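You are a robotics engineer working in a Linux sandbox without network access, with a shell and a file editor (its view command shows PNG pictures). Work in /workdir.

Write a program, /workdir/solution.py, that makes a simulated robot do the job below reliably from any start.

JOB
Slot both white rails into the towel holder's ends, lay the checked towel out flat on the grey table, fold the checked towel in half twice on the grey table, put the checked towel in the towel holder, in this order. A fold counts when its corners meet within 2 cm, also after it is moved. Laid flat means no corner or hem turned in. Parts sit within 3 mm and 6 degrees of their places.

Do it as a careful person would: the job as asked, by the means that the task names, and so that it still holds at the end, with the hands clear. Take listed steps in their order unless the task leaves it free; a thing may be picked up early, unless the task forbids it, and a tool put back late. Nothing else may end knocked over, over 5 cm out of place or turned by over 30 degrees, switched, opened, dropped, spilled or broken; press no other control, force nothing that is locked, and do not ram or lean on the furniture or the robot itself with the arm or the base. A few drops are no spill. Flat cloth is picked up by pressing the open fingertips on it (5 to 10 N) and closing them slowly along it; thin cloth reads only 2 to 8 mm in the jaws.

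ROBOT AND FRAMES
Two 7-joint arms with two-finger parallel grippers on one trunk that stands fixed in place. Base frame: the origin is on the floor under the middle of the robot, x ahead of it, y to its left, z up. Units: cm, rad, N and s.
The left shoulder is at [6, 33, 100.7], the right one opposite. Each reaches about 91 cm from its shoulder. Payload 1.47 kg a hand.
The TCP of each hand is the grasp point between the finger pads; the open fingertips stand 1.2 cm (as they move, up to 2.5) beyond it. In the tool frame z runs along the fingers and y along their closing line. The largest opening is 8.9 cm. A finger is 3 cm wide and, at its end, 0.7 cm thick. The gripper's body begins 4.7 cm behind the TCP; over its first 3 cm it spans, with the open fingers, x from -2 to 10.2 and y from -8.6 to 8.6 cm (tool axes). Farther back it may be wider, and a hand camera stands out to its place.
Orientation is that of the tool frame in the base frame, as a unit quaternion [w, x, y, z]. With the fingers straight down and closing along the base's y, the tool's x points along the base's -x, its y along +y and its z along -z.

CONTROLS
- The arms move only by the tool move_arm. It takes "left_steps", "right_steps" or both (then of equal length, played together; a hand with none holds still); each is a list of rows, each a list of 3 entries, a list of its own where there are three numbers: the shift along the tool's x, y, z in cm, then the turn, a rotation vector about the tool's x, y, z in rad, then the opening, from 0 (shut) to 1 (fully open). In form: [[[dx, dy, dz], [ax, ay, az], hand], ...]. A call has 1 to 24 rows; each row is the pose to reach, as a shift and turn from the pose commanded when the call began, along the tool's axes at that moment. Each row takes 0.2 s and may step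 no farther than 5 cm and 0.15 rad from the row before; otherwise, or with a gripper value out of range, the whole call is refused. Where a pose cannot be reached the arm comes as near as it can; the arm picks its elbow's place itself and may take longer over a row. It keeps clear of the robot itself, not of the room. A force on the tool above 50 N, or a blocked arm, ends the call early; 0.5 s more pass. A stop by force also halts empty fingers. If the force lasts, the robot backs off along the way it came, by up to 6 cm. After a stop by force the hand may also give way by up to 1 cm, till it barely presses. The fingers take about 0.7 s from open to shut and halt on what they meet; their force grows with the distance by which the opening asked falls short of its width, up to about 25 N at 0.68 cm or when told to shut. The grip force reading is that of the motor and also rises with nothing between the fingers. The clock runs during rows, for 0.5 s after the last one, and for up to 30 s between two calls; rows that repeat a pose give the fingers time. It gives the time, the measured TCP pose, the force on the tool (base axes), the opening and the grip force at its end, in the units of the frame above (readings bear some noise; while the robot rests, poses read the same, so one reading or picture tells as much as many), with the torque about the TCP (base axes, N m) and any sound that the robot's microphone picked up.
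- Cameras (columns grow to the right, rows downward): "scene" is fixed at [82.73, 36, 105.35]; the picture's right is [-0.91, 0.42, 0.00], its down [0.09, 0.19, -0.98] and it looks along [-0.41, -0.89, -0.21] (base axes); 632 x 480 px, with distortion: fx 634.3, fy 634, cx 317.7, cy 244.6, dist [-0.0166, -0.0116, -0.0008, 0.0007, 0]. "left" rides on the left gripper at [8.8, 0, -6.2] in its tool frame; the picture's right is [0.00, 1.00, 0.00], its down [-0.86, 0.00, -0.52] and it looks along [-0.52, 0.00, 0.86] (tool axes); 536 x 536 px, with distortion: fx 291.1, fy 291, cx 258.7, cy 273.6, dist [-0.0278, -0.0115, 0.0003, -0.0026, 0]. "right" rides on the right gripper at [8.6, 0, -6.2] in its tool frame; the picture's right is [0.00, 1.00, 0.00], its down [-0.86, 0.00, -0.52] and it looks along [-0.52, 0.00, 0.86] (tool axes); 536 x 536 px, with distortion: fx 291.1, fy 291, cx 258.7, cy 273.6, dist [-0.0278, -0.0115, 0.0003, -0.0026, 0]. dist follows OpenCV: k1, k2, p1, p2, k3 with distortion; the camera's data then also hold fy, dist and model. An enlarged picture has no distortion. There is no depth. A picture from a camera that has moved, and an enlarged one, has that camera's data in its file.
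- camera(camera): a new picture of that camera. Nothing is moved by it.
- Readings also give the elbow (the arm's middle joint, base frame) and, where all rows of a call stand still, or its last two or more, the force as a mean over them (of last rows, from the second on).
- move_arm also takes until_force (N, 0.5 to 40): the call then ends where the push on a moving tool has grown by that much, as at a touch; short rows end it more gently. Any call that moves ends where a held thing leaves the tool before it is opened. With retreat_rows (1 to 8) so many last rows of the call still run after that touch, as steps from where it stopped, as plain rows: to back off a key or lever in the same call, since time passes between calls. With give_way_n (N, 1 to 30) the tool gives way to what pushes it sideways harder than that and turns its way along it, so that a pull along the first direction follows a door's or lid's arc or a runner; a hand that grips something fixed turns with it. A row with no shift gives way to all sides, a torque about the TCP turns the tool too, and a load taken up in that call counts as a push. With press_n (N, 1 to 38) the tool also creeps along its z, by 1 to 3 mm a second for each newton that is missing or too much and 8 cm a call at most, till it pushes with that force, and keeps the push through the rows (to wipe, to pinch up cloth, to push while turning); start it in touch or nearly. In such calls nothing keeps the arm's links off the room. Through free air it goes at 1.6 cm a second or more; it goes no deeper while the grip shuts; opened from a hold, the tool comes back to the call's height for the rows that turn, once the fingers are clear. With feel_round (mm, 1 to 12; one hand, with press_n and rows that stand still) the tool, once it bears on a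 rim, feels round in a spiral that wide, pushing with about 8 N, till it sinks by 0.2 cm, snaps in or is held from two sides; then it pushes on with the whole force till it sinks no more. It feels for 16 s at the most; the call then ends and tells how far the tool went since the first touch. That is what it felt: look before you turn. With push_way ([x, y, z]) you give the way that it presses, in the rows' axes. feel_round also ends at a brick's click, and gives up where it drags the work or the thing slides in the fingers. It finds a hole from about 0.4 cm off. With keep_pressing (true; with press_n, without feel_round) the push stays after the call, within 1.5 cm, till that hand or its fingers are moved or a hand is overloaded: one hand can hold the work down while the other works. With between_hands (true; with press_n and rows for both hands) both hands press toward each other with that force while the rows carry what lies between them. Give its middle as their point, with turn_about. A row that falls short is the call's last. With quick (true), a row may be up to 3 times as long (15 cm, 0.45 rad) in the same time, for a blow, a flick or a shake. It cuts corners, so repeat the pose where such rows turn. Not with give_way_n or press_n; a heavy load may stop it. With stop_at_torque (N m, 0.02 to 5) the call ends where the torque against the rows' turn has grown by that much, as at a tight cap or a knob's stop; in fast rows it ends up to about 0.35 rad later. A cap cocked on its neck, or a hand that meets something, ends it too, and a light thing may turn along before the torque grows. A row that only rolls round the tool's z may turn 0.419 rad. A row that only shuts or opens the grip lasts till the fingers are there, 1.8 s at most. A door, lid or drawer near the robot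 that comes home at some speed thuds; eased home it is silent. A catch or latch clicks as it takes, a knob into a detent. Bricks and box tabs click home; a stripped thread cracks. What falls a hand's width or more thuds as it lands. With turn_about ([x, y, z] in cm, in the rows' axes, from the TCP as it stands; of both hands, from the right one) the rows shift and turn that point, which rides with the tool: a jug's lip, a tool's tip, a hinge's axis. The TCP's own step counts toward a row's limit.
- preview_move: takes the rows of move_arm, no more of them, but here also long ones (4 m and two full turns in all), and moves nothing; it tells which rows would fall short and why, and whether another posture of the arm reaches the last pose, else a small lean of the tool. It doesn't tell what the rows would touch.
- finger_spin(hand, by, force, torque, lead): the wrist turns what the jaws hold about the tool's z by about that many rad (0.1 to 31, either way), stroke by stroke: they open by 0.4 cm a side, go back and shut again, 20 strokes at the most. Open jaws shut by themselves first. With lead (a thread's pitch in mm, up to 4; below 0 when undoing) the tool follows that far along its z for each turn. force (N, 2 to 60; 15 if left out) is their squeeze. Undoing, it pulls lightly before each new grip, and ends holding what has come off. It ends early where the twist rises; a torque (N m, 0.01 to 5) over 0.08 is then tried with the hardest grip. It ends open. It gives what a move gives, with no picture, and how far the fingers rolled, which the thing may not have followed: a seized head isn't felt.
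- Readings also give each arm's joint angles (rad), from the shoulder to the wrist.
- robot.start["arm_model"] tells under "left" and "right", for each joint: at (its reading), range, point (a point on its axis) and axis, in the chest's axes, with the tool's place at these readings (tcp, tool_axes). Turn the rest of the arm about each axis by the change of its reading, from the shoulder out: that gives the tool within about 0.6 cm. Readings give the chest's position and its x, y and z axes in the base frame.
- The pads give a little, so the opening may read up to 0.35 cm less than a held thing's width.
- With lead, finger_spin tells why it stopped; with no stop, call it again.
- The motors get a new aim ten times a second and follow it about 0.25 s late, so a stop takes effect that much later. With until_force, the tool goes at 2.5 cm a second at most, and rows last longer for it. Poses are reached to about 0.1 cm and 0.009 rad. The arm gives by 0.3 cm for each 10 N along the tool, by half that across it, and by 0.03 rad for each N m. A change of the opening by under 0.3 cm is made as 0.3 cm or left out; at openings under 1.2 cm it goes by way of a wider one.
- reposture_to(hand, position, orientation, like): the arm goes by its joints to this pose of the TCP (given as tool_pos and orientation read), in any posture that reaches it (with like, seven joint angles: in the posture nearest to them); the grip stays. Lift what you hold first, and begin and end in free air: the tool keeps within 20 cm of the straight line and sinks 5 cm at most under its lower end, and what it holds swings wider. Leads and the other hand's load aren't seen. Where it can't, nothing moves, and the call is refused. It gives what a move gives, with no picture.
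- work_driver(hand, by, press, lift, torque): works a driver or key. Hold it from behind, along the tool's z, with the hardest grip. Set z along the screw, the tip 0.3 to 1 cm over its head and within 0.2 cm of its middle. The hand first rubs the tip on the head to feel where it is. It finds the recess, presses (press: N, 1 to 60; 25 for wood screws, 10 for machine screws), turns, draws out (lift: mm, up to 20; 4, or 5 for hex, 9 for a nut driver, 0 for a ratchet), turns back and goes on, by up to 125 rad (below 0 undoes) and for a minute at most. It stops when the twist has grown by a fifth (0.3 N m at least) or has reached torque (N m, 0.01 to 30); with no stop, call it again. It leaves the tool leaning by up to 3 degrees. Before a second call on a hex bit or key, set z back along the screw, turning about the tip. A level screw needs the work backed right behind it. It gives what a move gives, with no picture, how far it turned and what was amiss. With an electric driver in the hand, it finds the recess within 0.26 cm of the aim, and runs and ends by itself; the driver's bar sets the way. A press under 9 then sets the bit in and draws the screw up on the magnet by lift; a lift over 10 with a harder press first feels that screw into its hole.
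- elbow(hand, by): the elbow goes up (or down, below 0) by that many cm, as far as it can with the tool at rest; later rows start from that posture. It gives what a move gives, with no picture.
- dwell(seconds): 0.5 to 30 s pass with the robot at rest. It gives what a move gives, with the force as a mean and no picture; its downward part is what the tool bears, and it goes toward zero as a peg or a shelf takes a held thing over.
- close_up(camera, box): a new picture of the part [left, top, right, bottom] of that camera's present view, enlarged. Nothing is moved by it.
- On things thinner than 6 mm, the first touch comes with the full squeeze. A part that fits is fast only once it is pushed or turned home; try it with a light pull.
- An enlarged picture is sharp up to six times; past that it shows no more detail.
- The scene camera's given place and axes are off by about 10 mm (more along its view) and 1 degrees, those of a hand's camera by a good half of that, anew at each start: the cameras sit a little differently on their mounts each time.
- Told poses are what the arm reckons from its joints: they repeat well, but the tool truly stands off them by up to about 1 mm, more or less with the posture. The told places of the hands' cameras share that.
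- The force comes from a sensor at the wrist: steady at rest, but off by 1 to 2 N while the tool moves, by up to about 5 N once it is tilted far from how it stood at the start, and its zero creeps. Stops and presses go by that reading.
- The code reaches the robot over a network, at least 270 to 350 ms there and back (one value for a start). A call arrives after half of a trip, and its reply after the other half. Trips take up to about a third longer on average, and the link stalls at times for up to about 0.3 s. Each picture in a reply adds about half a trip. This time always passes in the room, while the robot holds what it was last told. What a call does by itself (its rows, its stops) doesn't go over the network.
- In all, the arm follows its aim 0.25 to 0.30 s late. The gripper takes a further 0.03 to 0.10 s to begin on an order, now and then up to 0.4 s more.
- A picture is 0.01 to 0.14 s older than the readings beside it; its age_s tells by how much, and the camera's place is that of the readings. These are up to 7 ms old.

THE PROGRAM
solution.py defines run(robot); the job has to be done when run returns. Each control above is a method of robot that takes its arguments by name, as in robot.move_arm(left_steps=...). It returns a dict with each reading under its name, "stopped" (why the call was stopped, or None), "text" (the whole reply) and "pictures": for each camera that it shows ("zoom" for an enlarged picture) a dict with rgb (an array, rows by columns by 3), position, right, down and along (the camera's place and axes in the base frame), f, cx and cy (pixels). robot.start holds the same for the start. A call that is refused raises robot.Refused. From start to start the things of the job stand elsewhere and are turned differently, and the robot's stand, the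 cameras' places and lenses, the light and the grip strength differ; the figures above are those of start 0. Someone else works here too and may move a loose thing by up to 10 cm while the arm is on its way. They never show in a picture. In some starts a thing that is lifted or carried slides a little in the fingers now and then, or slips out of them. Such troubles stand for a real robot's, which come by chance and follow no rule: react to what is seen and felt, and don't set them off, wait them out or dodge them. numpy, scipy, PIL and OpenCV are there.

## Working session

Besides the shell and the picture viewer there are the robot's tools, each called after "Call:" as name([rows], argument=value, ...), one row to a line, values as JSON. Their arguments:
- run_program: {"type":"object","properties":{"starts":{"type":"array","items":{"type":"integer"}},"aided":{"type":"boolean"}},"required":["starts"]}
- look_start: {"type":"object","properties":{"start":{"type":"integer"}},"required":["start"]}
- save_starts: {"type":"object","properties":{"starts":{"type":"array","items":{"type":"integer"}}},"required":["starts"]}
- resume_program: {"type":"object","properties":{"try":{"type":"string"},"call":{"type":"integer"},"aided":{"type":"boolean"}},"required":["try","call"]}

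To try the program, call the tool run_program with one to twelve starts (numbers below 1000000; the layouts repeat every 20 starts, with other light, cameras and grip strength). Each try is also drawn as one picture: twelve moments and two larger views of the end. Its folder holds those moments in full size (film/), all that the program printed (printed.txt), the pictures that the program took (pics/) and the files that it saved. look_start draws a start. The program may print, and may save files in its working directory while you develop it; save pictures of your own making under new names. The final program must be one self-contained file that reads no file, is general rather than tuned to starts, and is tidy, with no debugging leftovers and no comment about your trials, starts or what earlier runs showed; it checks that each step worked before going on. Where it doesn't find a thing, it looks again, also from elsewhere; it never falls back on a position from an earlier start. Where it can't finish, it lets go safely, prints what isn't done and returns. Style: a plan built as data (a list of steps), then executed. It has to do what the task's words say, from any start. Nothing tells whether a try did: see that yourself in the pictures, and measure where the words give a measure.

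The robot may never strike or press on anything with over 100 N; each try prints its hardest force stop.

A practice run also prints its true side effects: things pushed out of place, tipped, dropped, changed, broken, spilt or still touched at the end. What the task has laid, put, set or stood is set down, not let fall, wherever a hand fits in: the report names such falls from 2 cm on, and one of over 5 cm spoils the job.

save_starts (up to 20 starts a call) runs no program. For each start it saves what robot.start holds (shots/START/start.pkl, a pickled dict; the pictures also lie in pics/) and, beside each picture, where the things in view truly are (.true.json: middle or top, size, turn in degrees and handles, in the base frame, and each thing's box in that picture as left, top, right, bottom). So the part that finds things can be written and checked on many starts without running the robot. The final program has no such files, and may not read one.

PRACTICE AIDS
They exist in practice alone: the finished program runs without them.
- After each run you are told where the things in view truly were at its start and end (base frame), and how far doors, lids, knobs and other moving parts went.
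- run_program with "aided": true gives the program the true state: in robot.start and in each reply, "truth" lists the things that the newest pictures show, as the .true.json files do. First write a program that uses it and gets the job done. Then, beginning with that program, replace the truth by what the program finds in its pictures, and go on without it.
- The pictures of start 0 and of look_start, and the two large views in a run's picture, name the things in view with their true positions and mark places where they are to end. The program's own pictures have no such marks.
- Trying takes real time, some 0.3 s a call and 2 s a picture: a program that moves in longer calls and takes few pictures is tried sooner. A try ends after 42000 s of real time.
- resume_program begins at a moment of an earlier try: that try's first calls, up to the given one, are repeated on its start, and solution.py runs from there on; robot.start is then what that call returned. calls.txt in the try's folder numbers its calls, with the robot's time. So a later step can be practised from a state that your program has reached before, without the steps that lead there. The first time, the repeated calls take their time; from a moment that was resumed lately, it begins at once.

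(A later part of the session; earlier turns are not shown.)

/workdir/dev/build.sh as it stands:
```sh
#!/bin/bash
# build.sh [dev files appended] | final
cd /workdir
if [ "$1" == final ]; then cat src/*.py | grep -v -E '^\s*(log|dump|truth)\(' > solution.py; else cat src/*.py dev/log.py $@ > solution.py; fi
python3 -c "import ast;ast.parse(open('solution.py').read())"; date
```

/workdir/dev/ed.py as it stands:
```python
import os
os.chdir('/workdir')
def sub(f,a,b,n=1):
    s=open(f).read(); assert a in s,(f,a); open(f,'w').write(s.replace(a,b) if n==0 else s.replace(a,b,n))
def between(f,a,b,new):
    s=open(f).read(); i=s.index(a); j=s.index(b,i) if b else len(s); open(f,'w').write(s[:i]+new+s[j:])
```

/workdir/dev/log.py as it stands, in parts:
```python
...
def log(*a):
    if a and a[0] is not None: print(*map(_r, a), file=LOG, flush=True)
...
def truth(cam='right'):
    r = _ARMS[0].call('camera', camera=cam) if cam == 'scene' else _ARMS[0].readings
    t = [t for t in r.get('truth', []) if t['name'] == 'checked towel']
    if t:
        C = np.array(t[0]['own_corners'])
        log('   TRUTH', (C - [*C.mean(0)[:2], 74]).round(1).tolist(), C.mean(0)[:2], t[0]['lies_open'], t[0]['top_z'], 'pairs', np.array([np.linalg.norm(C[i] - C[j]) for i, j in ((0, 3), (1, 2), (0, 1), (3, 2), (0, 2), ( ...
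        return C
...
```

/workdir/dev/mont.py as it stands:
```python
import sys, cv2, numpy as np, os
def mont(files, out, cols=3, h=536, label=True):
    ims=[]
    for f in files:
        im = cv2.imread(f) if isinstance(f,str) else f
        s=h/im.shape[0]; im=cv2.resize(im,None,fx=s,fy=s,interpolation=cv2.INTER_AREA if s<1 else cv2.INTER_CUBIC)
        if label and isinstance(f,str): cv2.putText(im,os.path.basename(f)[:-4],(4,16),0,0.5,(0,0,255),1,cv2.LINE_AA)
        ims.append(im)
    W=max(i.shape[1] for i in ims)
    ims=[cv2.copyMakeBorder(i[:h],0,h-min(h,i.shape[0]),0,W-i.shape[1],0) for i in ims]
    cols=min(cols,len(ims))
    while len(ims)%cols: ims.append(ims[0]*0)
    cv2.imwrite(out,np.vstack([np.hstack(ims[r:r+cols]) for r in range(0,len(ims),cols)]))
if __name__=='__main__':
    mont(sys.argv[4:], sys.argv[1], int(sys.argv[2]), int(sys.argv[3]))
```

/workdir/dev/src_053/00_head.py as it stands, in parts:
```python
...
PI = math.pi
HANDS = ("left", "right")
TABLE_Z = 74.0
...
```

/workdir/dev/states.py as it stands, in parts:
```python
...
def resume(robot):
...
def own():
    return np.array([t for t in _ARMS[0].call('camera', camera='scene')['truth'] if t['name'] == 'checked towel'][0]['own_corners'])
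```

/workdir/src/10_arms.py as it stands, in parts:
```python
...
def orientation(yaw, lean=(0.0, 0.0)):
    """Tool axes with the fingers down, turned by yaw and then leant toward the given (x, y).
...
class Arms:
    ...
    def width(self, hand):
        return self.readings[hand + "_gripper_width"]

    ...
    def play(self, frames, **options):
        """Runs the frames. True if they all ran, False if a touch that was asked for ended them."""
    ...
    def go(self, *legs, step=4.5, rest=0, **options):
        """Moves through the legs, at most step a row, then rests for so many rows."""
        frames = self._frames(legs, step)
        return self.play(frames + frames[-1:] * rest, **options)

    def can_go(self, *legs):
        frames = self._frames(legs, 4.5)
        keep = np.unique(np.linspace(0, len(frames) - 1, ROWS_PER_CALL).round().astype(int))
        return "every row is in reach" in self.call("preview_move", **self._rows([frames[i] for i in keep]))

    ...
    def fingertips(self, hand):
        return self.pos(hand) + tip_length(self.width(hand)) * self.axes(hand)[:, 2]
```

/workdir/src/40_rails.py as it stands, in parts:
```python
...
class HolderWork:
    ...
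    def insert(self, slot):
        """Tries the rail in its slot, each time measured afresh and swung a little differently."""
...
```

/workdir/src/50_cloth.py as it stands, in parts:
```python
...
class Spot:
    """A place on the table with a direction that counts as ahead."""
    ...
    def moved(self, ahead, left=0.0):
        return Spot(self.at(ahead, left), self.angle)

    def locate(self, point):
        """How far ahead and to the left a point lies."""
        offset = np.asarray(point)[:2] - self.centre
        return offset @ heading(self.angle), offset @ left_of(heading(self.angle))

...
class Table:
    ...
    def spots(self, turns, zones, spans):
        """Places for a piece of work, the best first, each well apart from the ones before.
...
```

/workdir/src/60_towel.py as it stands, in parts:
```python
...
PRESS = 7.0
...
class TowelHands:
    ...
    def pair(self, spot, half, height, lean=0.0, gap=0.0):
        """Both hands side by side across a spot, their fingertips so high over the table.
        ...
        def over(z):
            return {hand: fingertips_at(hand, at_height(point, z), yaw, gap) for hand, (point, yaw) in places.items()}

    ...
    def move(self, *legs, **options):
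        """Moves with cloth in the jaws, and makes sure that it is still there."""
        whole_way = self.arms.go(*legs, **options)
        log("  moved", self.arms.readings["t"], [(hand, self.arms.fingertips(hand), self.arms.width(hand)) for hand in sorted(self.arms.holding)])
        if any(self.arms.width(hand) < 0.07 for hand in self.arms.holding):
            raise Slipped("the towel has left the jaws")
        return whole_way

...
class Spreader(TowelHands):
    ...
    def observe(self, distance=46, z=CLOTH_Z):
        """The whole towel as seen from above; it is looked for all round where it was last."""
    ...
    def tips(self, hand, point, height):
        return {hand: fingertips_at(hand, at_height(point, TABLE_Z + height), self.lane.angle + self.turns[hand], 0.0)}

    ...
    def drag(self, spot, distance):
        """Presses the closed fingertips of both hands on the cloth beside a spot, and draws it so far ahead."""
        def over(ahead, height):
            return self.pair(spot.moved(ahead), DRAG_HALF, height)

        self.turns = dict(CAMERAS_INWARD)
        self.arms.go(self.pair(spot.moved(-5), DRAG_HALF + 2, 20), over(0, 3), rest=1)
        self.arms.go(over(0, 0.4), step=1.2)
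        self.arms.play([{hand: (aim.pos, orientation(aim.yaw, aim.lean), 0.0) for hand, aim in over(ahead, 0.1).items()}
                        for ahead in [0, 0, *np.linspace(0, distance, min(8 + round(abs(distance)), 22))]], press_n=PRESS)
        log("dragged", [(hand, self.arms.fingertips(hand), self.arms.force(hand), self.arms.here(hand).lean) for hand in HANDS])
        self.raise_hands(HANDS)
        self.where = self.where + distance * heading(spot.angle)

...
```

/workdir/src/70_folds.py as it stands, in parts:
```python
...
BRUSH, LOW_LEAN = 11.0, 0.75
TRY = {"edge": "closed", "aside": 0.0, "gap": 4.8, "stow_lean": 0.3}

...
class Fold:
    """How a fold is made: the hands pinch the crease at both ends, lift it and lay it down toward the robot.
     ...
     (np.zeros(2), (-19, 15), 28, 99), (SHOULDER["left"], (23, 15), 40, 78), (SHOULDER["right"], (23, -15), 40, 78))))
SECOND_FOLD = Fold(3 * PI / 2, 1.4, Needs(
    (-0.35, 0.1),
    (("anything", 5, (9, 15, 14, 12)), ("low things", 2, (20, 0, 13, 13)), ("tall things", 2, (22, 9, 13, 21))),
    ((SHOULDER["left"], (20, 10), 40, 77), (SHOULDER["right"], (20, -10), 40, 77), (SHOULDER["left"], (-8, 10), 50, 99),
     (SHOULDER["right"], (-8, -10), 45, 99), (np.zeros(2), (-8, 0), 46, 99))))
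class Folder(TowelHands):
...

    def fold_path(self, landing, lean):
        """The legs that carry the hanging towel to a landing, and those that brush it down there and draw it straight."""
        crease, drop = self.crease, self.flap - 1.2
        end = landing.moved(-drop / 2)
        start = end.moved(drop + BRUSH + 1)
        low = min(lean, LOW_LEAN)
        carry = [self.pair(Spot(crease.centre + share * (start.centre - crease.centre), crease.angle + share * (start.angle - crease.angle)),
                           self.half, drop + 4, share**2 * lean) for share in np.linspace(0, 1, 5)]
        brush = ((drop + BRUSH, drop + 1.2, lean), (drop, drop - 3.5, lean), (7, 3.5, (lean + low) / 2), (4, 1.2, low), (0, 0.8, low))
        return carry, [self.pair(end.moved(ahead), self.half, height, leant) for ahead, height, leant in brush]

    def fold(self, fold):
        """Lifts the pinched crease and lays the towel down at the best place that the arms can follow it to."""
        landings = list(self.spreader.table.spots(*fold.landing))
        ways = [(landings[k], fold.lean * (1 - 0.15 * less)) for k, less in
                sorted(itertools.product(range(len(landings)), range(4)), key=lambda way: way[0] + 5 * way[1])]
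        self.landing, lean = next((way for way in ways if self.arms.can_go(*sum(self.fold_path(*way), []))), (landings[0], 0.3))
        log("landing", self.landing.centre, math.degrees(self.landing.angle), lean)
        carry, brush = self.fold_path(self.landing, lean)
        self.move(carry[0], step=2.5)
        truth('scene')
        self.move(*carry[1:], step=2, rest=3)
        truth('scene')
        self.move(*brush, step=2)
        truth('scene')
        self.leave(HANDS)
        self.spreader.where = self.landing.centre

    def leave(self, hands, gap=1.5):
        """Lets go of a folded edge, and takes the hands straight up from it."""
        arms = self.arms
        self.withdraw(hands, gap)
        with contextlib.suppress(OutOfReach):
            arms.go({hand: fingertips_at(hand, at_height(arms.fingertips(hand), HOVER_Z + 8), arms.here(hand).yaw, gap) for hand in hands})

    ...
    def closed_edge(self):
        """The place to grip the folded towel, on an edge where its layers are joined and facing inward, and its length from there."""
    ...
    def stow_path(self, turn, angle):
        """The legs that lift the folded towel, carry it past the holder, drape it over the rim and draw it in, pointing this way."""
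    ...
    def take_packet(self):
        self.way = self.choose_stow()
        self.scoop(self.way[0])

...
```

View /workdir/tmp/m.png

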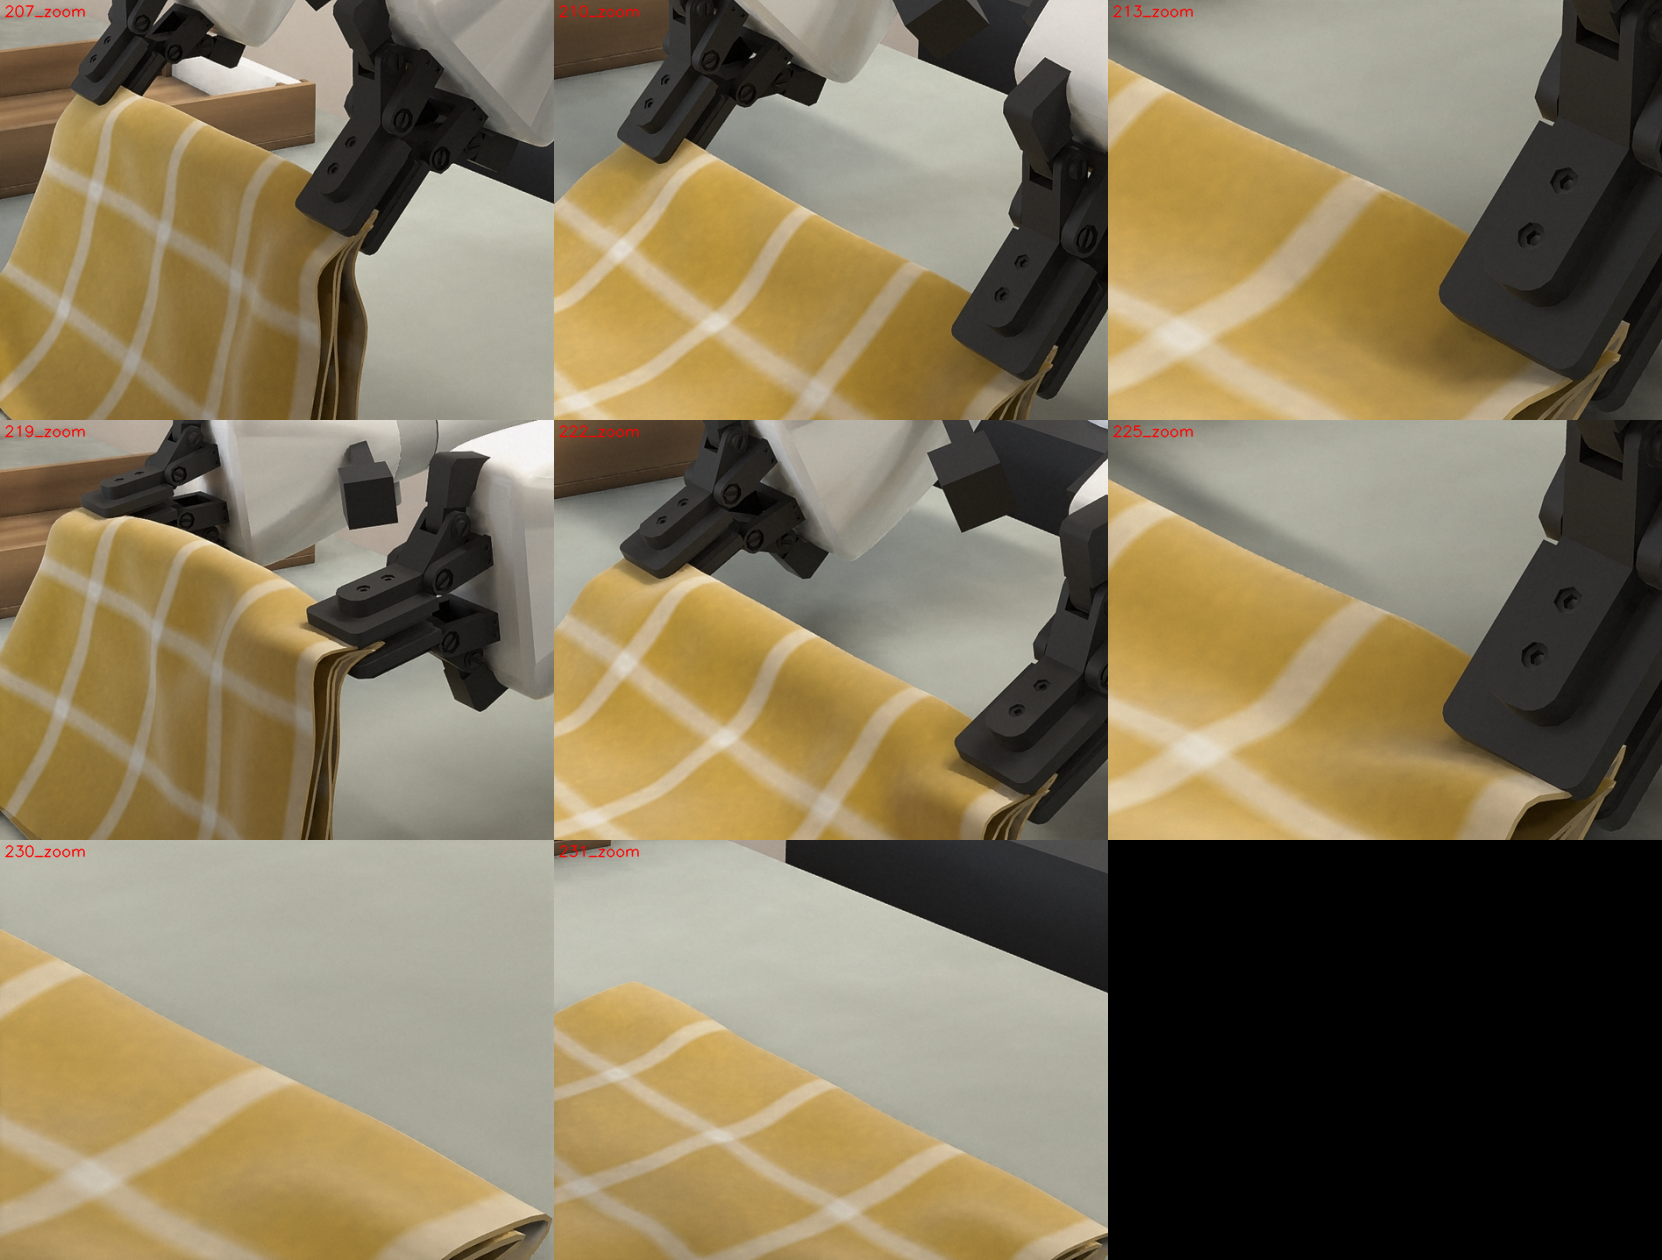

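```bash
cd /workdir
cat > dev/h13.py <<'EOF'
def rel(fo, tag):
    C = own(); tips = (fo.arms.fingertips('left') + fo.arms.fingertips('right')) / 2
    s = Spot(tips[:2], fo.landing.angle)
    L = np.array([[*s.locate(c), c[2] - 74] for c in C])
    log(tag, 'x', L[:, 0].round(1), 'y', L[:, 1].round(1), 'z', L[:, 2].round(1), 'max', max(np.linalg.norm(a - b) for a in C for b in C), fo.arms.width('left'))
def land(fo, tag, first, stages, anneal=False, wide=0.0):
    drop, arms = fo.flap - 1.2, fo.arms
    end = fo.landing.moved(-drop / 2)
    P = lambda a, h, l: fo.pair(end.moved(a), fo.half + wide, h, l)
    if arms.fingertips('left')[2] < 80: arms.go(P(drop * .6, drop * .8, .75), step=3)
    if anneal: arms.go(P(8, drop + 4, 1.4), P(4, drop + 4, -.6), step=3)
    arms.go(P(drop + 12, drop + 4, first), step=2.5, rest=3)
    rel(fo, tag + ' hang')
    for path, step in stages:
        if step > 5:
            arms.play([{h: (a.pos, orientation(a.yaw, a.lean), 0.0) for h, a in P(*p).items()} for p in path], quick=True)
        else: arms.go(*[P(*p) for p in path], step=step)
        rel(fo, tag + f' {path[-1]}')
def run(robot):
    n, plan, arms, eye, work, sp, fo = resume(robot)
    arms.gap = dict.fromkeys(HANDS, 0.0); arms.holding = set(HANDS)
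    fo.landing = next(sp.table.spots(*SECOND_FOLD.landing))
    drop = fo.flap - 1.2
    arms.go(fo.pair(fo.crease, fo.half, drop + 4), step=2.5)
    for tag, a in VARIANTS:
        try: land(fo, tag, **a)
        except Trouble as e: log(tag, repr(e))
    fo.leave(HANDS); truth('scene')
VARIANTS = [
 ('longlow', dict(first=.75, stages=[([(26.4, 16.6, .75), (19, 12, .75), (12, 3.5, .75), (9, 1, .75)], 2), ([(2, .8, .75)], 2), ([(-5, .8, .75)], .7)])),
 ('longhigh', dict(first=1.0, stages=[([(26.4, 16.6, 1.), (19, 12, 1.), (13, 6, 1.)], 2), ([(0, 5, 1.)], 2), ([(-5, .8, .75)], 2)])),
 ('jerk', dict(first=.75, stages=[([(26.4, 16.6, .75), (19, 12, .75), (12, 3.5, .75), (10, 1.5, .75)], 2), ([(0, 1.5, .75), (-3, 1.2, .75), (-4.5, 1, .75), (-5, .8, .75)], 9)])),
 ('fling', dict(first=.75, stages=[([(26, 16, .75), (13, 10, .75), (2, 4, .75), (-2.5, 1.8, .75), (-4.3, 1, .75), (-5, .8, .75)], 9)])),
 ('wide', dict(first=.75, wide=.3, stages=[([(26.4, 16.6, .75), (15.4, 11.9, .75), (7, 3.5, .75), (4, 1.2, .75), (0, .8, .75)], 2)])),
 ('anneal', dict(first=.75, anneal=True, stages=[([(26.4, 16.6, .75), (15.4, 11.9, .75), (7, 3.5, .75), (4, 1.2, .75), (0, .8, .75)], 2)])),
]
EOF
bash dev/build.sh dev/states.py dev/h13.py
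```

```text
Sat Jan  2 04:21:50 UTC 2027
```

Call:
resume_program(try="059_start200", call=160, aided=true)

```text
start 200: the program ran to its end; ended at 530 s after 45 calls; force stops 0; side effects: none; picture: runs/063_start200/film.png
truly, at the start (base frame, cm): towel holder middle [51.0, -52.3, 76.5], turned -93.0 degrees; white rail middle [51.2, -48.7, 76.9], turned -3.0 degrees; white rail middle [50.8, -55.9, 76.9], turned -3.0 degrees; checked towel middle [56.0, -15.2, 76.3], its own corners [[46.2, -16.8, 74.1], [52.9, -24.6, 74.9], [69.2, -6.7, 74.1], [50.2, -18.6, 78.7]], 18% lying open; grey table top [68.5, -28.0, 74.0], turned 90.0 degrees; towel holder top [51.0, -52.3, 74.8], turned -93.0 degrees
truly, at the end (base frame, cm): towel holder middle [51.1, -52.3, 76.5], turned -93.0 degrees; white rail middle [66.7, -53.1, 76.9], turned -93.0 degrees; white rail middle [35.5, -51.4, 76.9], turned -93.0 degrees; checked towel middle [55.5, -10.1, 74.4], its own corners [[63.3, 1.8, 74.9], [62.2, 1.3, 74.1], [63.9, 1.0, 74.1], [64.2, 0.9, 74.4]], 27% lying open; grey table top [68.5, -28.0, 74.0], turned 90.0 degrees; laundry tub middle [60.1, 22.3, 78.2], turned -87.0 degrees
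```

```bash
cd /workdir; cat runs/063_start200/log.txt | grep -v '^spot\|moved\|peek' | cut -c1-200
```

```text
longlow hang x [ 0.5 -2.2 -0.1  0.8] y [11.3 10.8 11.  10.8] z [5.7 4.8 4.7 4.7] max 3.0 0.43
longlow (9, 1, 0.75) x [15.  13.4 14.9 15.3] y [11.8 11.5 11.4 11.2] z [0.6 0.1 0.1 0.4] max 1.95 0.43
longlow (2, 0.8, 0.75) x [15.1 13.6 15.  15.4] y [11.8 11.6 11.5 11.3] z [0.6 0.1 0.1 0.4] max 1.85 0.43
longlow (-5, 0.8, 0.75) x [15.2 13.6 15.1 15.4] y [11.7 11.4 11.3 11.1] z [0.7 0.1 0.1 0.4] max 1.85 0.43
longhigh hang x [ 1.5 -0.   1.4  2.1] y [11.7 11.  11.3 10.9] z [6.4 5.  5.1 5.2] max 2.17 0.43
longhigh (13, 6, 1.0) x [11.4 10.  11.6 12. ] y [12.  11.4 11.4 11. ] z [0.8 0.1 0.1 0.4] max 2.06 0.43
longhigh (0, 5, 1.0) x [12.9 11.6 13.1 13.4] y [11.8 11.3 11.3 11. ] z [0.8 0.1 0.1 0.4] max 1.85 0.43
longhigh (-5, 0.8, 0.75) x [14.9 13.9 15.2 15.5] y [11.9 11.5 11.5 11.1] z [0.9 0.1 0.1 0.4] max 1.68 0.43
jerk hang x [ 1.2 -0.3  0.9  1.6] y [11.7 11.  11.3 11. ] z [5.7 4.7 4.6 4.7] max 1.93 0.43
jerk (10, 1.5, 0.75) x [14.9 13.2 14.8 15.3] y [11.7 11.3 11.2 10.9] z [0.8 0.1 0.1 0.4] max 2.16 0.43
jerk (-5, 0.8, 0.75) x [15.2 14.3 15.2 15.6] y [11.8 11.4 11.4 11.1] z [0.9 0.1 0.2 0.6] max 1.42 0.43
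fling hang x [ 1.3 -0.1  1.   1.7] y [11.5 10.8 11.2 10.8] z [5.6 4.6 4.5 4.6] max 1.86 0.43
fling (-5, 0.8, 0.75) x [15.  14.3 15.2 15.5] y [11.6 11.4 11.4 11.1] z [0.9 0.1 0.2 0.6] max 1.33 0.43
wide hang x [ 1.3 -0.2  0.9  1.7] y [11.7 10.8 11.1 10.9] z [5.7 4.8 4.7 4.8] max 1.97 0.43
wide (0, 0.8, 0.75) x [15.  14.  15.1 15.5] y [11.9 11.5 11.3 11.2] z [0.9 0.1 0.1 0.5] max 1.58 0.43
anneal hang x [ 0.8 -0.7  0.6  1.3] y [11.8 11.1 11.3 11. ] z [5.7 4.9 4.4 4.4] max 2.06 0.36
anneal (0, 0.8, 0.75) x [14.9 13.8 15.5 15.8] y [11.9 11.4 11.2 11. ] z [0.9 0.1 0.1 0.4] max 2.06 0.36
   TRUTH [[-0.1, 0.6, 0.9], [-1.2, 0.1, 0.1], [0.5, -0.2, 0.1], [0.8, -0.4, 0.4]] [63.4   1.25] 0.27 76.2 pairs [1.4 1.7 1.4 0.4 1.3 2.1]
```

```bash
cd /workdir
python3 - <<'EOF'
s=open('/workdir/dev/h13.py').read()
s=s[:s.index('VARIANTS = [')]+'''STOP = [(-3, 1.2, .75), (-4.5, 1, .75), (-5, .8, .75)]
VARIANTS = [
 ('fling+snap', dict(first=.75, stages=[([(26, 16, .75), (15, 10, .75), (7, 4, .75), (4, 1.8, .75), (3, 1, .75)], 9), ([(9.5, 3, .75)], 2), ([(-1, 2, .75)] + STOP, 9)])),
 ('snap2', dict(first=1.0, stages=[([(26.4, 16.6, 1.), (19, 12, 1.), (12, 3.5, .85), (8, 1.5, .75)], 3), ([(13, 3, .75)], 3), ([(3, 2, .75), (2, 1.5, .75)], 9), ([(7, 3, .75)], 3), ([(-4, 1.5, .75), (-5, .8, .75)], 9)])),
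 ('fling1.4', dict(first=1.4, stages=[([(26, 16, 1.4), (13, 10, 1.3), (2, 4, 1.0), (-2.5, 1.8, .85), (-4.3, 1, .75), (-5, .8, .75)], 9)])),
 ('fling hard', dict(first=.75, stages=[([(27, 16.5, .75)], 2), ([(14, 10, .75), (1, 3.5, .75), (-5, .8, .75)], 9)])),
 ('lift snap', dict(first=.75, stages=[([(26.4, 16.6, .75), (19, 12, .75), (14, 7, .75)], 3), ([(17, 7, .75)], 3), ([(4, 4, .75), (-4, 1.5, .75), (-5, .8, .75)], 9)])),
]
'''
open('/workdir/dev/h13.py','w').write(s)
EOF
bash dev/build.sh dev/states.py dev/h13.py
```

```text
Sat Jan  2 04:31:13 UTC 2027
```

Call:
resume_program(try="059_start200", call=160, aided=true)

```text
start 200: the program ran to its end; ended at 512 s after 47 calls; force stops 0; side effects: none; picture: runs/064_start200/film.png
truly, at the start (base frame, cm): towel holder middle [51.0, -52.3, 76.5], turned -93.0 degrees; white rail middle [51.2, -48.7, 76.9], turned -3.0 degrees; white rail middle [50.8, -55.9, 76.9], turned -3.0 degrees; checked towel middle [56.0, -15.2, 76.3], its own corners [[46.2, -16.8, 74.1], [52.9, -24.6, 74.9], [69.2, -6.7, 74.1], [50.2, -18.6, 78.7]], 18% lying open; grey table top [68.5, -28.0, 74.0], turned 90.0 degrees; towel holder top [51.0, -52.3, 74.8], turned -93.0 degrees
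truly, at the end (base frame, cm): towel holder middle [51.1, -52.3, 76.5], turned -93.0 degrees; white rail middle [66.7, -53.1, 76.9], turned -93.0 degrees; white rail middle [35.5, -51.4, 76.9], turned -93.0 degrees; checked towel middle [50.4, -10.1, 74.4], its own corners [[58.4, 1.4, 74.8], [57.4, 1.3, 74.1], [58.6, 1.1, 74.1], [58.9, 0.8, 74.5]], 27% lying open; grey table top [68.5, -28.0, 74.0], turned 90.0 degrees; laundry tub middle [60.1, 22.3, 78.2], turned -87.0 degrees
```

```bash
cd /workdir; cat runs/064_start200/log.txt | grep -v '^spot\|moved\|peek' | cut -c1-200
```

```text
fling+snap hang x [ 0.3 -2.4 -0.3  0.6] y [11.6 11.1 11.2 11.1] z [5.8 4.9 4.7 4.7] max 3.01 0.43
fling+snap (3, 1, 0.75) x [15.2 14.  15.1 15.5] y [11.5 11.6 11.3 11. ] z [0.6 0.1 0.1 0.5] max 1.66 0.43
fling+snap (9.5, 3, 0.75) x [10.   8.7  9.8 10.3] y [11.5 11.6 11.4 11.1] z [0.6 0.1 0.1 0.5] max 1.72 0.43
fling+snap (-5, 0.8, 0.75) x [15.2 14.3 15.2 15.5] y [11.4 11.5 11.3 11. ] z [0.7 0.1 0.1 0.6] max 1.39 0.43
snap2 hang x [ 1.5 -0.4  1.1  2. ] y [11.8 11.  11.4 11.1] z [6.3 5.  5.  5.1] max 2.44 0.43
snap2 (8, 1.5, 0.75) x [14.7 13.4 15.  15.5] y [11.7 11.4 11.2 11. ] z [0.9 0.1 0.1 0.4] max 2.16 0.43
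snap2 (13, 3, 0.75) x [ 9.7  8.5 10.1 10.5] y [11.9 11.6 11.4 11.1] z [0.9 0.1 0.1 0.4] max 2.08 0.43
snap2 (2, 1.5, 0.75) x [14.8 13.9 15.  15.3] y [11.7 11.5 11.4 11.1] z [0.9 0.1 0.1 0.5] max 1.51 0.43
snap2 (7, 3, 0.75) x [ 9.6  8.8  9.8 10.1] y [11.7 11.5 11.4 11.1] z [0.9 0.1 0.1 0.5] max 1.42 0.43
snap2 (-5, 0.8, 0.75) x [15.2 14.4 15.3 15.6] y [11.7 11.5 11.3 11.1] z [0.8 0.1 0.1 0.5] max 1.33 0.43
fling1.4 hang x [1.2 0.5 1.  1.8] y [11.8 11.1 11.4 11.1] z [6.9 4.8 5.  5.2] max 2.32 0.41
fling1.4 (-5, 0.8, 0.75) x [14.6 14.6 15.4 15.5] y [11.7 11.4 11.3 11. ] z [0.8 0.1 0.2 0.6] max 1.16 0.41
fling hard hang x [ 1.  -0.5  0.7  1.5] y [11.7 10.9 11.2 10.9] z [5.5 4.6 4.3 4.4] max 2.01 0.41
fling hard (27, 16.5, 0.75) x [ 1.4 -0.4  1.   1.8] y [11.7 10.9 11.2 11. ] z [2.6 1.7 1.5 1.5] max 2.21 0.41
fling hard (-5, 0.8, 0.75) x [15.  14.2 15.3 15.7] y [11.5 11.4 11.2 10.9] z [0.9 0.1 0.1 0.5] max 1.63 0.41
lift snap hang x [ 1.4 -0.4  1.1  1.9] y [11.6 10.8 11.1 10.8] z [5.5 4.6 4.3 4.4] max 2.31 0.41
lift snap (14, 7, 0.75) x [11.3  9.3 11.6 12. ] y [11.5 11.4 11.1 10.8] z [0.9 0.1 0.1 0.4] max 2.78 0.41
lift snap (17, 7, 0.75) x [8.3 6.3 8.6 9. ] y [11.6 11.5 11.2 10.9] z [0.9 0.1 0.1 0.4] max 2.78 0.41
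lift snap (-5, 0.8, 0.75) x [15.1 14.2 15.4 15.7] y [11.5 11.4 11.2 11. ] z [0.8 0.1 0.1 0.5] max 1.6 0.41
   TRUTH [[0.1, 0.2, 0.8], [-0.9, 0.1, 0.1], [0.3, -0.1, 0.1], [0.6, -0.4, 0.5]] [58.33  1.15] 0.27 75.9 pairs [0.8 1.2 1.2 0.6 0.8 1.6]
```

```bash
cd /workdir
PYTHONPATH=dev python3 - <<'EOF'
from ed import *
sub('src/10_arms.py','''    def can_go(self, *legs):''','''    def step_through(self, legs, **options):
        """Moves through the legs with one row for each."""
        self.play([{hand: (aim.pos, orientation(aim.yaw, aim.lean), aim.gap) for hand, aim in leg.items()} for leg in legs], **options)

    def can_go(self, *legs):''')
between('src/60_towel.py','''        self.arms.play([{hand: (aim.pos, orientation(aim.yaw, aim.lean), 0.0) for hand, aim in over(''','''        log("dragged"''','''        self.arms.step_through([over(ahead, 0.1) for ahead in [0, 0, *np.linspace(0, distance, min(8 + round(abs(distance)), 22))]], press_n=PRESS)
''')
between('src/70_folds.py','''    def fold_path(''','''    def fold(self''','''    def fold_path(self, landing, lean):
        """The legs that carry the hanging towel to a landing, those that brush it down there, and those of a jerk.

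        The jerk takes up the slack that friction would leave in the outer layers.
        """
        crease, drop, low = self.crease, self.flap - 1.2, min(lean, LOW_LEAN)
        end = landing.moved(-drop / 2)
        start = end.moved(drop + BRUSH + 3)
        carry = [self.pair(Spot(crease.centre + share * (start.centre - crease.centre), crease.angle + share * (start.angle - crease.angle)),
                           self.half, drop + 4, share**2 * lean) for share in np.linspace(0, 1, 5)]
        brush = ((drop + BRUSH + 2, drop + 1.2, lean), (drop + 2, drop - 3.5, lean), (9, 3.5, (lean + low) / 2), (7.5, 1.5, low), (13, 3, low))
        jerk = ((3.5, 2, low), (1.5, 1.2, low), (0.5, 1, low), (0, 0.8, low))
        if TRY["fling"]:
            brush, jerk = brush[:1], ((drop + 2, drop - 5, lean), (9.5, 4, (lean + low) / 2), (7.5, 1.5, low), (7.5, 1.5, low), (10, 2.3, low), (13, 3, low), (13, 3, low)) + jerk
        return carry, *([self.pair(end.moved(ahead), self.half, height, leant) for ahead, height, leant in part] for part in (brush, jerk))

''')
sub('src/70_folds.py','carry, brush = self.fold_path','carry, brush, jerk = self.fold_path')
sub('src/70_folds.py','''        self.move(*brush, step=2)
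        truth('scene')
''','''        self.move(*brush, step=2)
        truth('scene')
        self.arms.step_through(jerk, quick=True)
        truth('scene')
''')
sub('src/70_folds.py','"stow_lean": 0.3}','"stow_lean": 0.3, "fling": 0}')
sub('src/70_folds.py','SECOND_FOLD = Fold(3 * PI / 2, 1.4,','SECOND_FOLD = Fold(3 * PI / 2, 1.3,')
EOF
cat > dev/h14.py <<'EOF'
def rel(fo, tag, angle):
    C = own(); s = Spot(fo.arms.fingertips('right')[:2], angle)
    L = np.array([[*s.locate(c), c[2] - 74] for c in C])
    log(tag, 'x', L[:, 0].round(1), 'y', L[:, 1].round(1), 'z', L[:, 2].round(1), 'max', max(np.linalg.norm(a - b) for a in C for b in C), fo.arms.width('right'))
def run(robot):
    n, plan, arms, eye, work, sp, fo = resume(robot)
    arms.gap = dict.fromkeys(HANDS, 0.0); arms.holding = set(HANDS)
    TRY.update(SET)
    fo.fold(SECOND_FOLD)
    sp.observe(36, TABLE_Z + .8)
    fo.take_packet()
    rel(fo, 'scooped', fo.closed_edge()[0].angle)
    for k, (lean, quick) in enumerate(VARIANTS):
        TRY['stow_lean'] = lean
        lift, carry, drape = fo.stow_path(*fo.way)
        arms.go(*(lift if k == 0 else [drape[2], drape[1]]), *carry, step=2.5, rest=3)
        rel(fo, 'hang', fo.way[1])
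        if quick:
            arms.go(*drape[:2], step=2); arms.step_through(drape[2:], quick=True)
        else: arms.go(*drape, step=2)
        rel(fo, f'{lean} {quick} DOWN', fo.way[1])
    fo.leave(['right'], 2.5); truth('scene')
SET = dict(fling=0)
VARIANTS = [(0.0, 0), (0.0, 1), (0.3, 0), (-0.3, 0)]
EOF
bash dev/build.sh dev/states.py dev/h14.py;  python3 dev/undef.py; cd dev; python3 mock.py 059_start200 059_start206 059_start213
```

```text
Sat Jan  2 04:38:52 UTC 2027
undefined set()
unused {'peek'}
unknown attrs set()
059_start200 lane [ 58.   -11.17] 0 edge 29.0
   lies at [0. 0.]  L1 [ 51.   -13.17] 28  L2 [ 56.   -10.17] 0
059_start206 lane [51.   -8.52] -8 edge 19.0
   lies at [0. 0.]  L1 [60.   -2.52] 24  L2 [57.   -8.52] 0
059_start213 lane [ 44.   -25.31] -4 edge 19.0
   lies at [0. 0.]  L1 [ 45.   -22.31] 0   fold2 21 ['left twist 2.5']
  L2 [ 58.   -24.31] 4
```

Call:
resume_program(try="059_start200", call=160, aided=true)

```text
start 200: the program ran to its end; ended at 543 s after 46 calls; force stops 0; side effects: none; picture: runs/065_start200/film.png
truly, at the start (base frame, cm): towel holder middle [51.0, -52.3, 76.5], turned -93.0 degrees; white rail middle [51.2, -48.7, 76.9], turned -3.0 degrees; white rail middle [50.8, -55.9, 76.9], turned -3.0 degrees; checked towel middle [56.0, -15.2, 76.3], its own corners [[46.2, -16.8, 74.1], [52.9, -24.6, 74.9], [69.2, -6.7, 74.1], [50.2, -18.6, 78.7]], 18% lying open; grey table top [68.5, -28.0, 74.0], turned 90.0 degrees; towel holder top [51.0, -52.3, 74.8], turned -93.0 degrees
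truly, at the end (base frame, cm): towel holder middle [51.1, -52.3, 76.5], turned -93.0 degrees; white rail middle [66.6, -53.1, 76.9], turned -93.0 degrees; white rail middle [35.5, -51.4, 76.9], turned -93.0 degrees; checked towel middle [51.0, -53.3, 75.4], its own corners [[62.1, -55.4, 77.5], [61.9, -61.0, 74.9], [60.6, -63.4, 74.9], [59.3, -63.4, 77.1]], 26% lying open; grey table top [68.5, -28.0, 74.0], turned 90.0 degrees; towel holder top [51.1, -52.3, 74.8], turned -93.0 degrees
```

```bash
cd /workdir; cat runs/065_start200/log.txt | grep -v '^spot\|moved\|peek' | cut -c1-200
```

```text
landing [ 56.   -10.17] 0.0 1.3
   TRUTH [[0.5, -1.0, 4.0], [-0.6, 1.2, 4.0], [-0.2, 0.6, 3.8], [0.4, -0.9, 3.7]] [59.92 -8.32] 0.06 95.2 pairs [0.3 0.7 2.5 1.6 1.8 2.3]
   TRUTH [[0.3, 0.4, 6.8], [-1.1, 0.0, 4.9], [0.0, 0.1, 5.1], [0.8, -0.5, 5.1]] [78.  1.] 0.08 95.1 pairs [2.  1.1 2.4 1.  1.8 2. ]
   TRUTH [[-0.2, 0.4, 0.7], [-0.9, 0.3, 0.1], [0.2, 0.0, 0.1], [0.8, -0.7, 0.5]] [70.78  1.1 ] 0.19 78.8 pairs [1.5 1.1 0.9 1.  0.8 2. ]
   TRUTH [[-0.1, 0.4, 0.7], [-0.6, 0.3, 0.1], [0.2, -0.0, 0.1], [0.5, -0.6, 0.6]] [63.35  1.12] 0.26 76.4 pairs [1.2 0.9 0.8 0.8 0.8 1.6]
cloth [ 55.05 -10.2 ] 406.01 [0.3, 0.4, 0.4, 0.6]
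stow ways [[2.82, 1.57, -0.06], [4.83, 1.57, 3.09], [17.43, -1.57, -0.06], [16.56, -1.57, 3.09]]
scoop [ 55.08 -17.94  74.45] 0.84
   TRUTH [[-0.2, 0.3, 0.7], [-0.7, 0.3, 0.1], [0.2, 0.0, 0.1], [0.5, -0.6, 0.6]] [63.45  1.3 ] 0.24 78.3 pairs [1.1 0.9 0.8 0.8 0.8 1.6]
scooped x [19.7 19.7 19.4 18.8] y [-7.8 -7.3 -8.2 -8.5] z [0.7 0.1 0.1 0.6] max 1.58 0.84
hang x [7.1 0.6 1.9 2.8] y [-3.8 -8.2 -9.5 -9.9] z [9.2 7.7 8.8 9.7] max 8.03 0.52
0.0 0 DOWN x [19.5 19.7 18.8 18.3] y [ -2.6  -8.7 -10.3 -10.8] z [3.6 0.9 0.9 1.1] max 8.65 0.56
hang x [ 4.7 -0.6  0.8  1.8] y [ -1.8  -8.8 -10.7 -11.1] z [ 8.6  7.6  9.  10.2] max 9.94 0.52
0.0 1 DOWN x [19.6 19.7 18.7 18.1] y [ -2.2  -8.8 -10.8 -10.7] z [3.4 0.9 0.9 2.2] max 8.97 0.56
hang x [ 4.5 -0.9 -0.2  1.3] y [ -1.4  -8.8 -11.5 -11.6] z [ 8.5  7.4  9.3 10.6] max 11.12 0.52
0.3 0 DOWN x [19.6 20.2 18.7 17.5] y [ -2.4  -8.3 -10.8 -10.8] z [3.5 0.9 0.9 3.2] max 8.9 0.52
hang x [ 4.8 -0.5 -0.   1.4] y [ -1.5  -8.7 -11.4 -11.5] z [ 9.   7.7  9.6 11. ] max 11.03 0.52
-0.3 0 DOWN x [19.3 19.5 18.3 17. ] y [ -2.6  -8.2 -10.7 -10.8] z [3.6 0.9 0.9 3.1] max 8.58 0.52
   TRUTH [[1.1, 5.4, 3.5], [0.9, -0.2, 0.9], [-0.4, -2.6, 0.9], [-1.7, -2.6, 3.1]] [ 60.97 -60.8 ] 0.26 78.5 pairs [8.5 2.7 6.2 2.6 8.5 4.2]
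```

```bash
cd /workdir; ls runs/065_start200/pics | grep png | tr '\n' ' '; python3 - <<'EOF'
import cv2,sys,glob
sys.path.insert(0,'dev')
from mont import mont
f=sorted(glob.glob('runs/065_start200/pics/*scene.png'))
ims=[cv2.imread(f[4])[220:480,150:480]]+[cv2.imread(x)[60:320,20:350] for x in f[6:8]]
mont(ims,'tmp/m.png',3,480)
EOF
```

```text
200_scene.png 203_scene.png 205_scene.png 207_scene.png 209_scene.png 216_right.png 222_scene.png 223_scene.png 226_scene.png 229_scene.png 231_scene.png 234_scene.png 236_scene.png 239_scene.png 241_scene.png 243_scene.png 247_scene.png 
```

View /workdir/tmp/m.png

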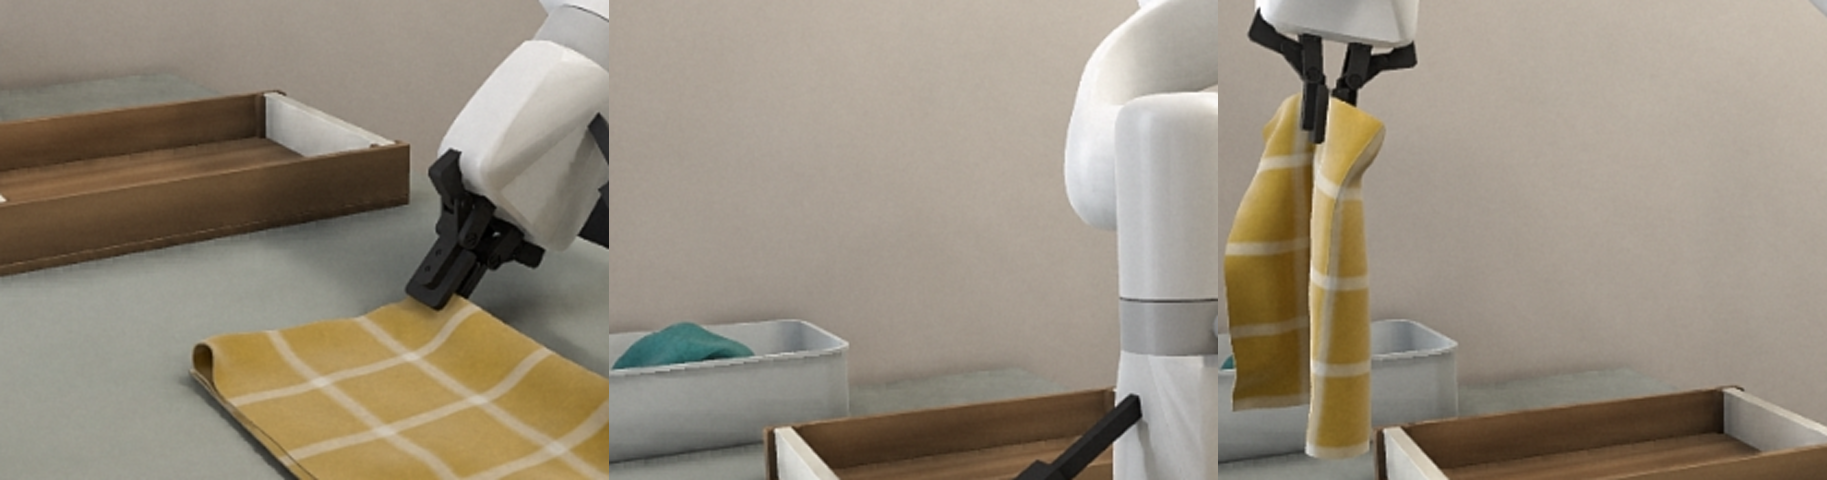

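```bash
cd /workdir; python3 - <<'EOF'
import cv2,sys,glob
sys.path.insert(0,'dev')
from mont import mont
P='runs/065_start200/pics/'
ims=[cv2.imread(P+'223_scene.png')[300:480,200:440],cv2.imread('runs/059_start200/pics/218_scene.png')[300:480,200:440],cv2.imread(P+'226_scene.png')[90:300,0:200],cv2.imread(P+'229_scene.png')[200:380,40:330]]
mont(ims,'tmp/m.png',2,480)
EOF
```

```text
(no output)
```

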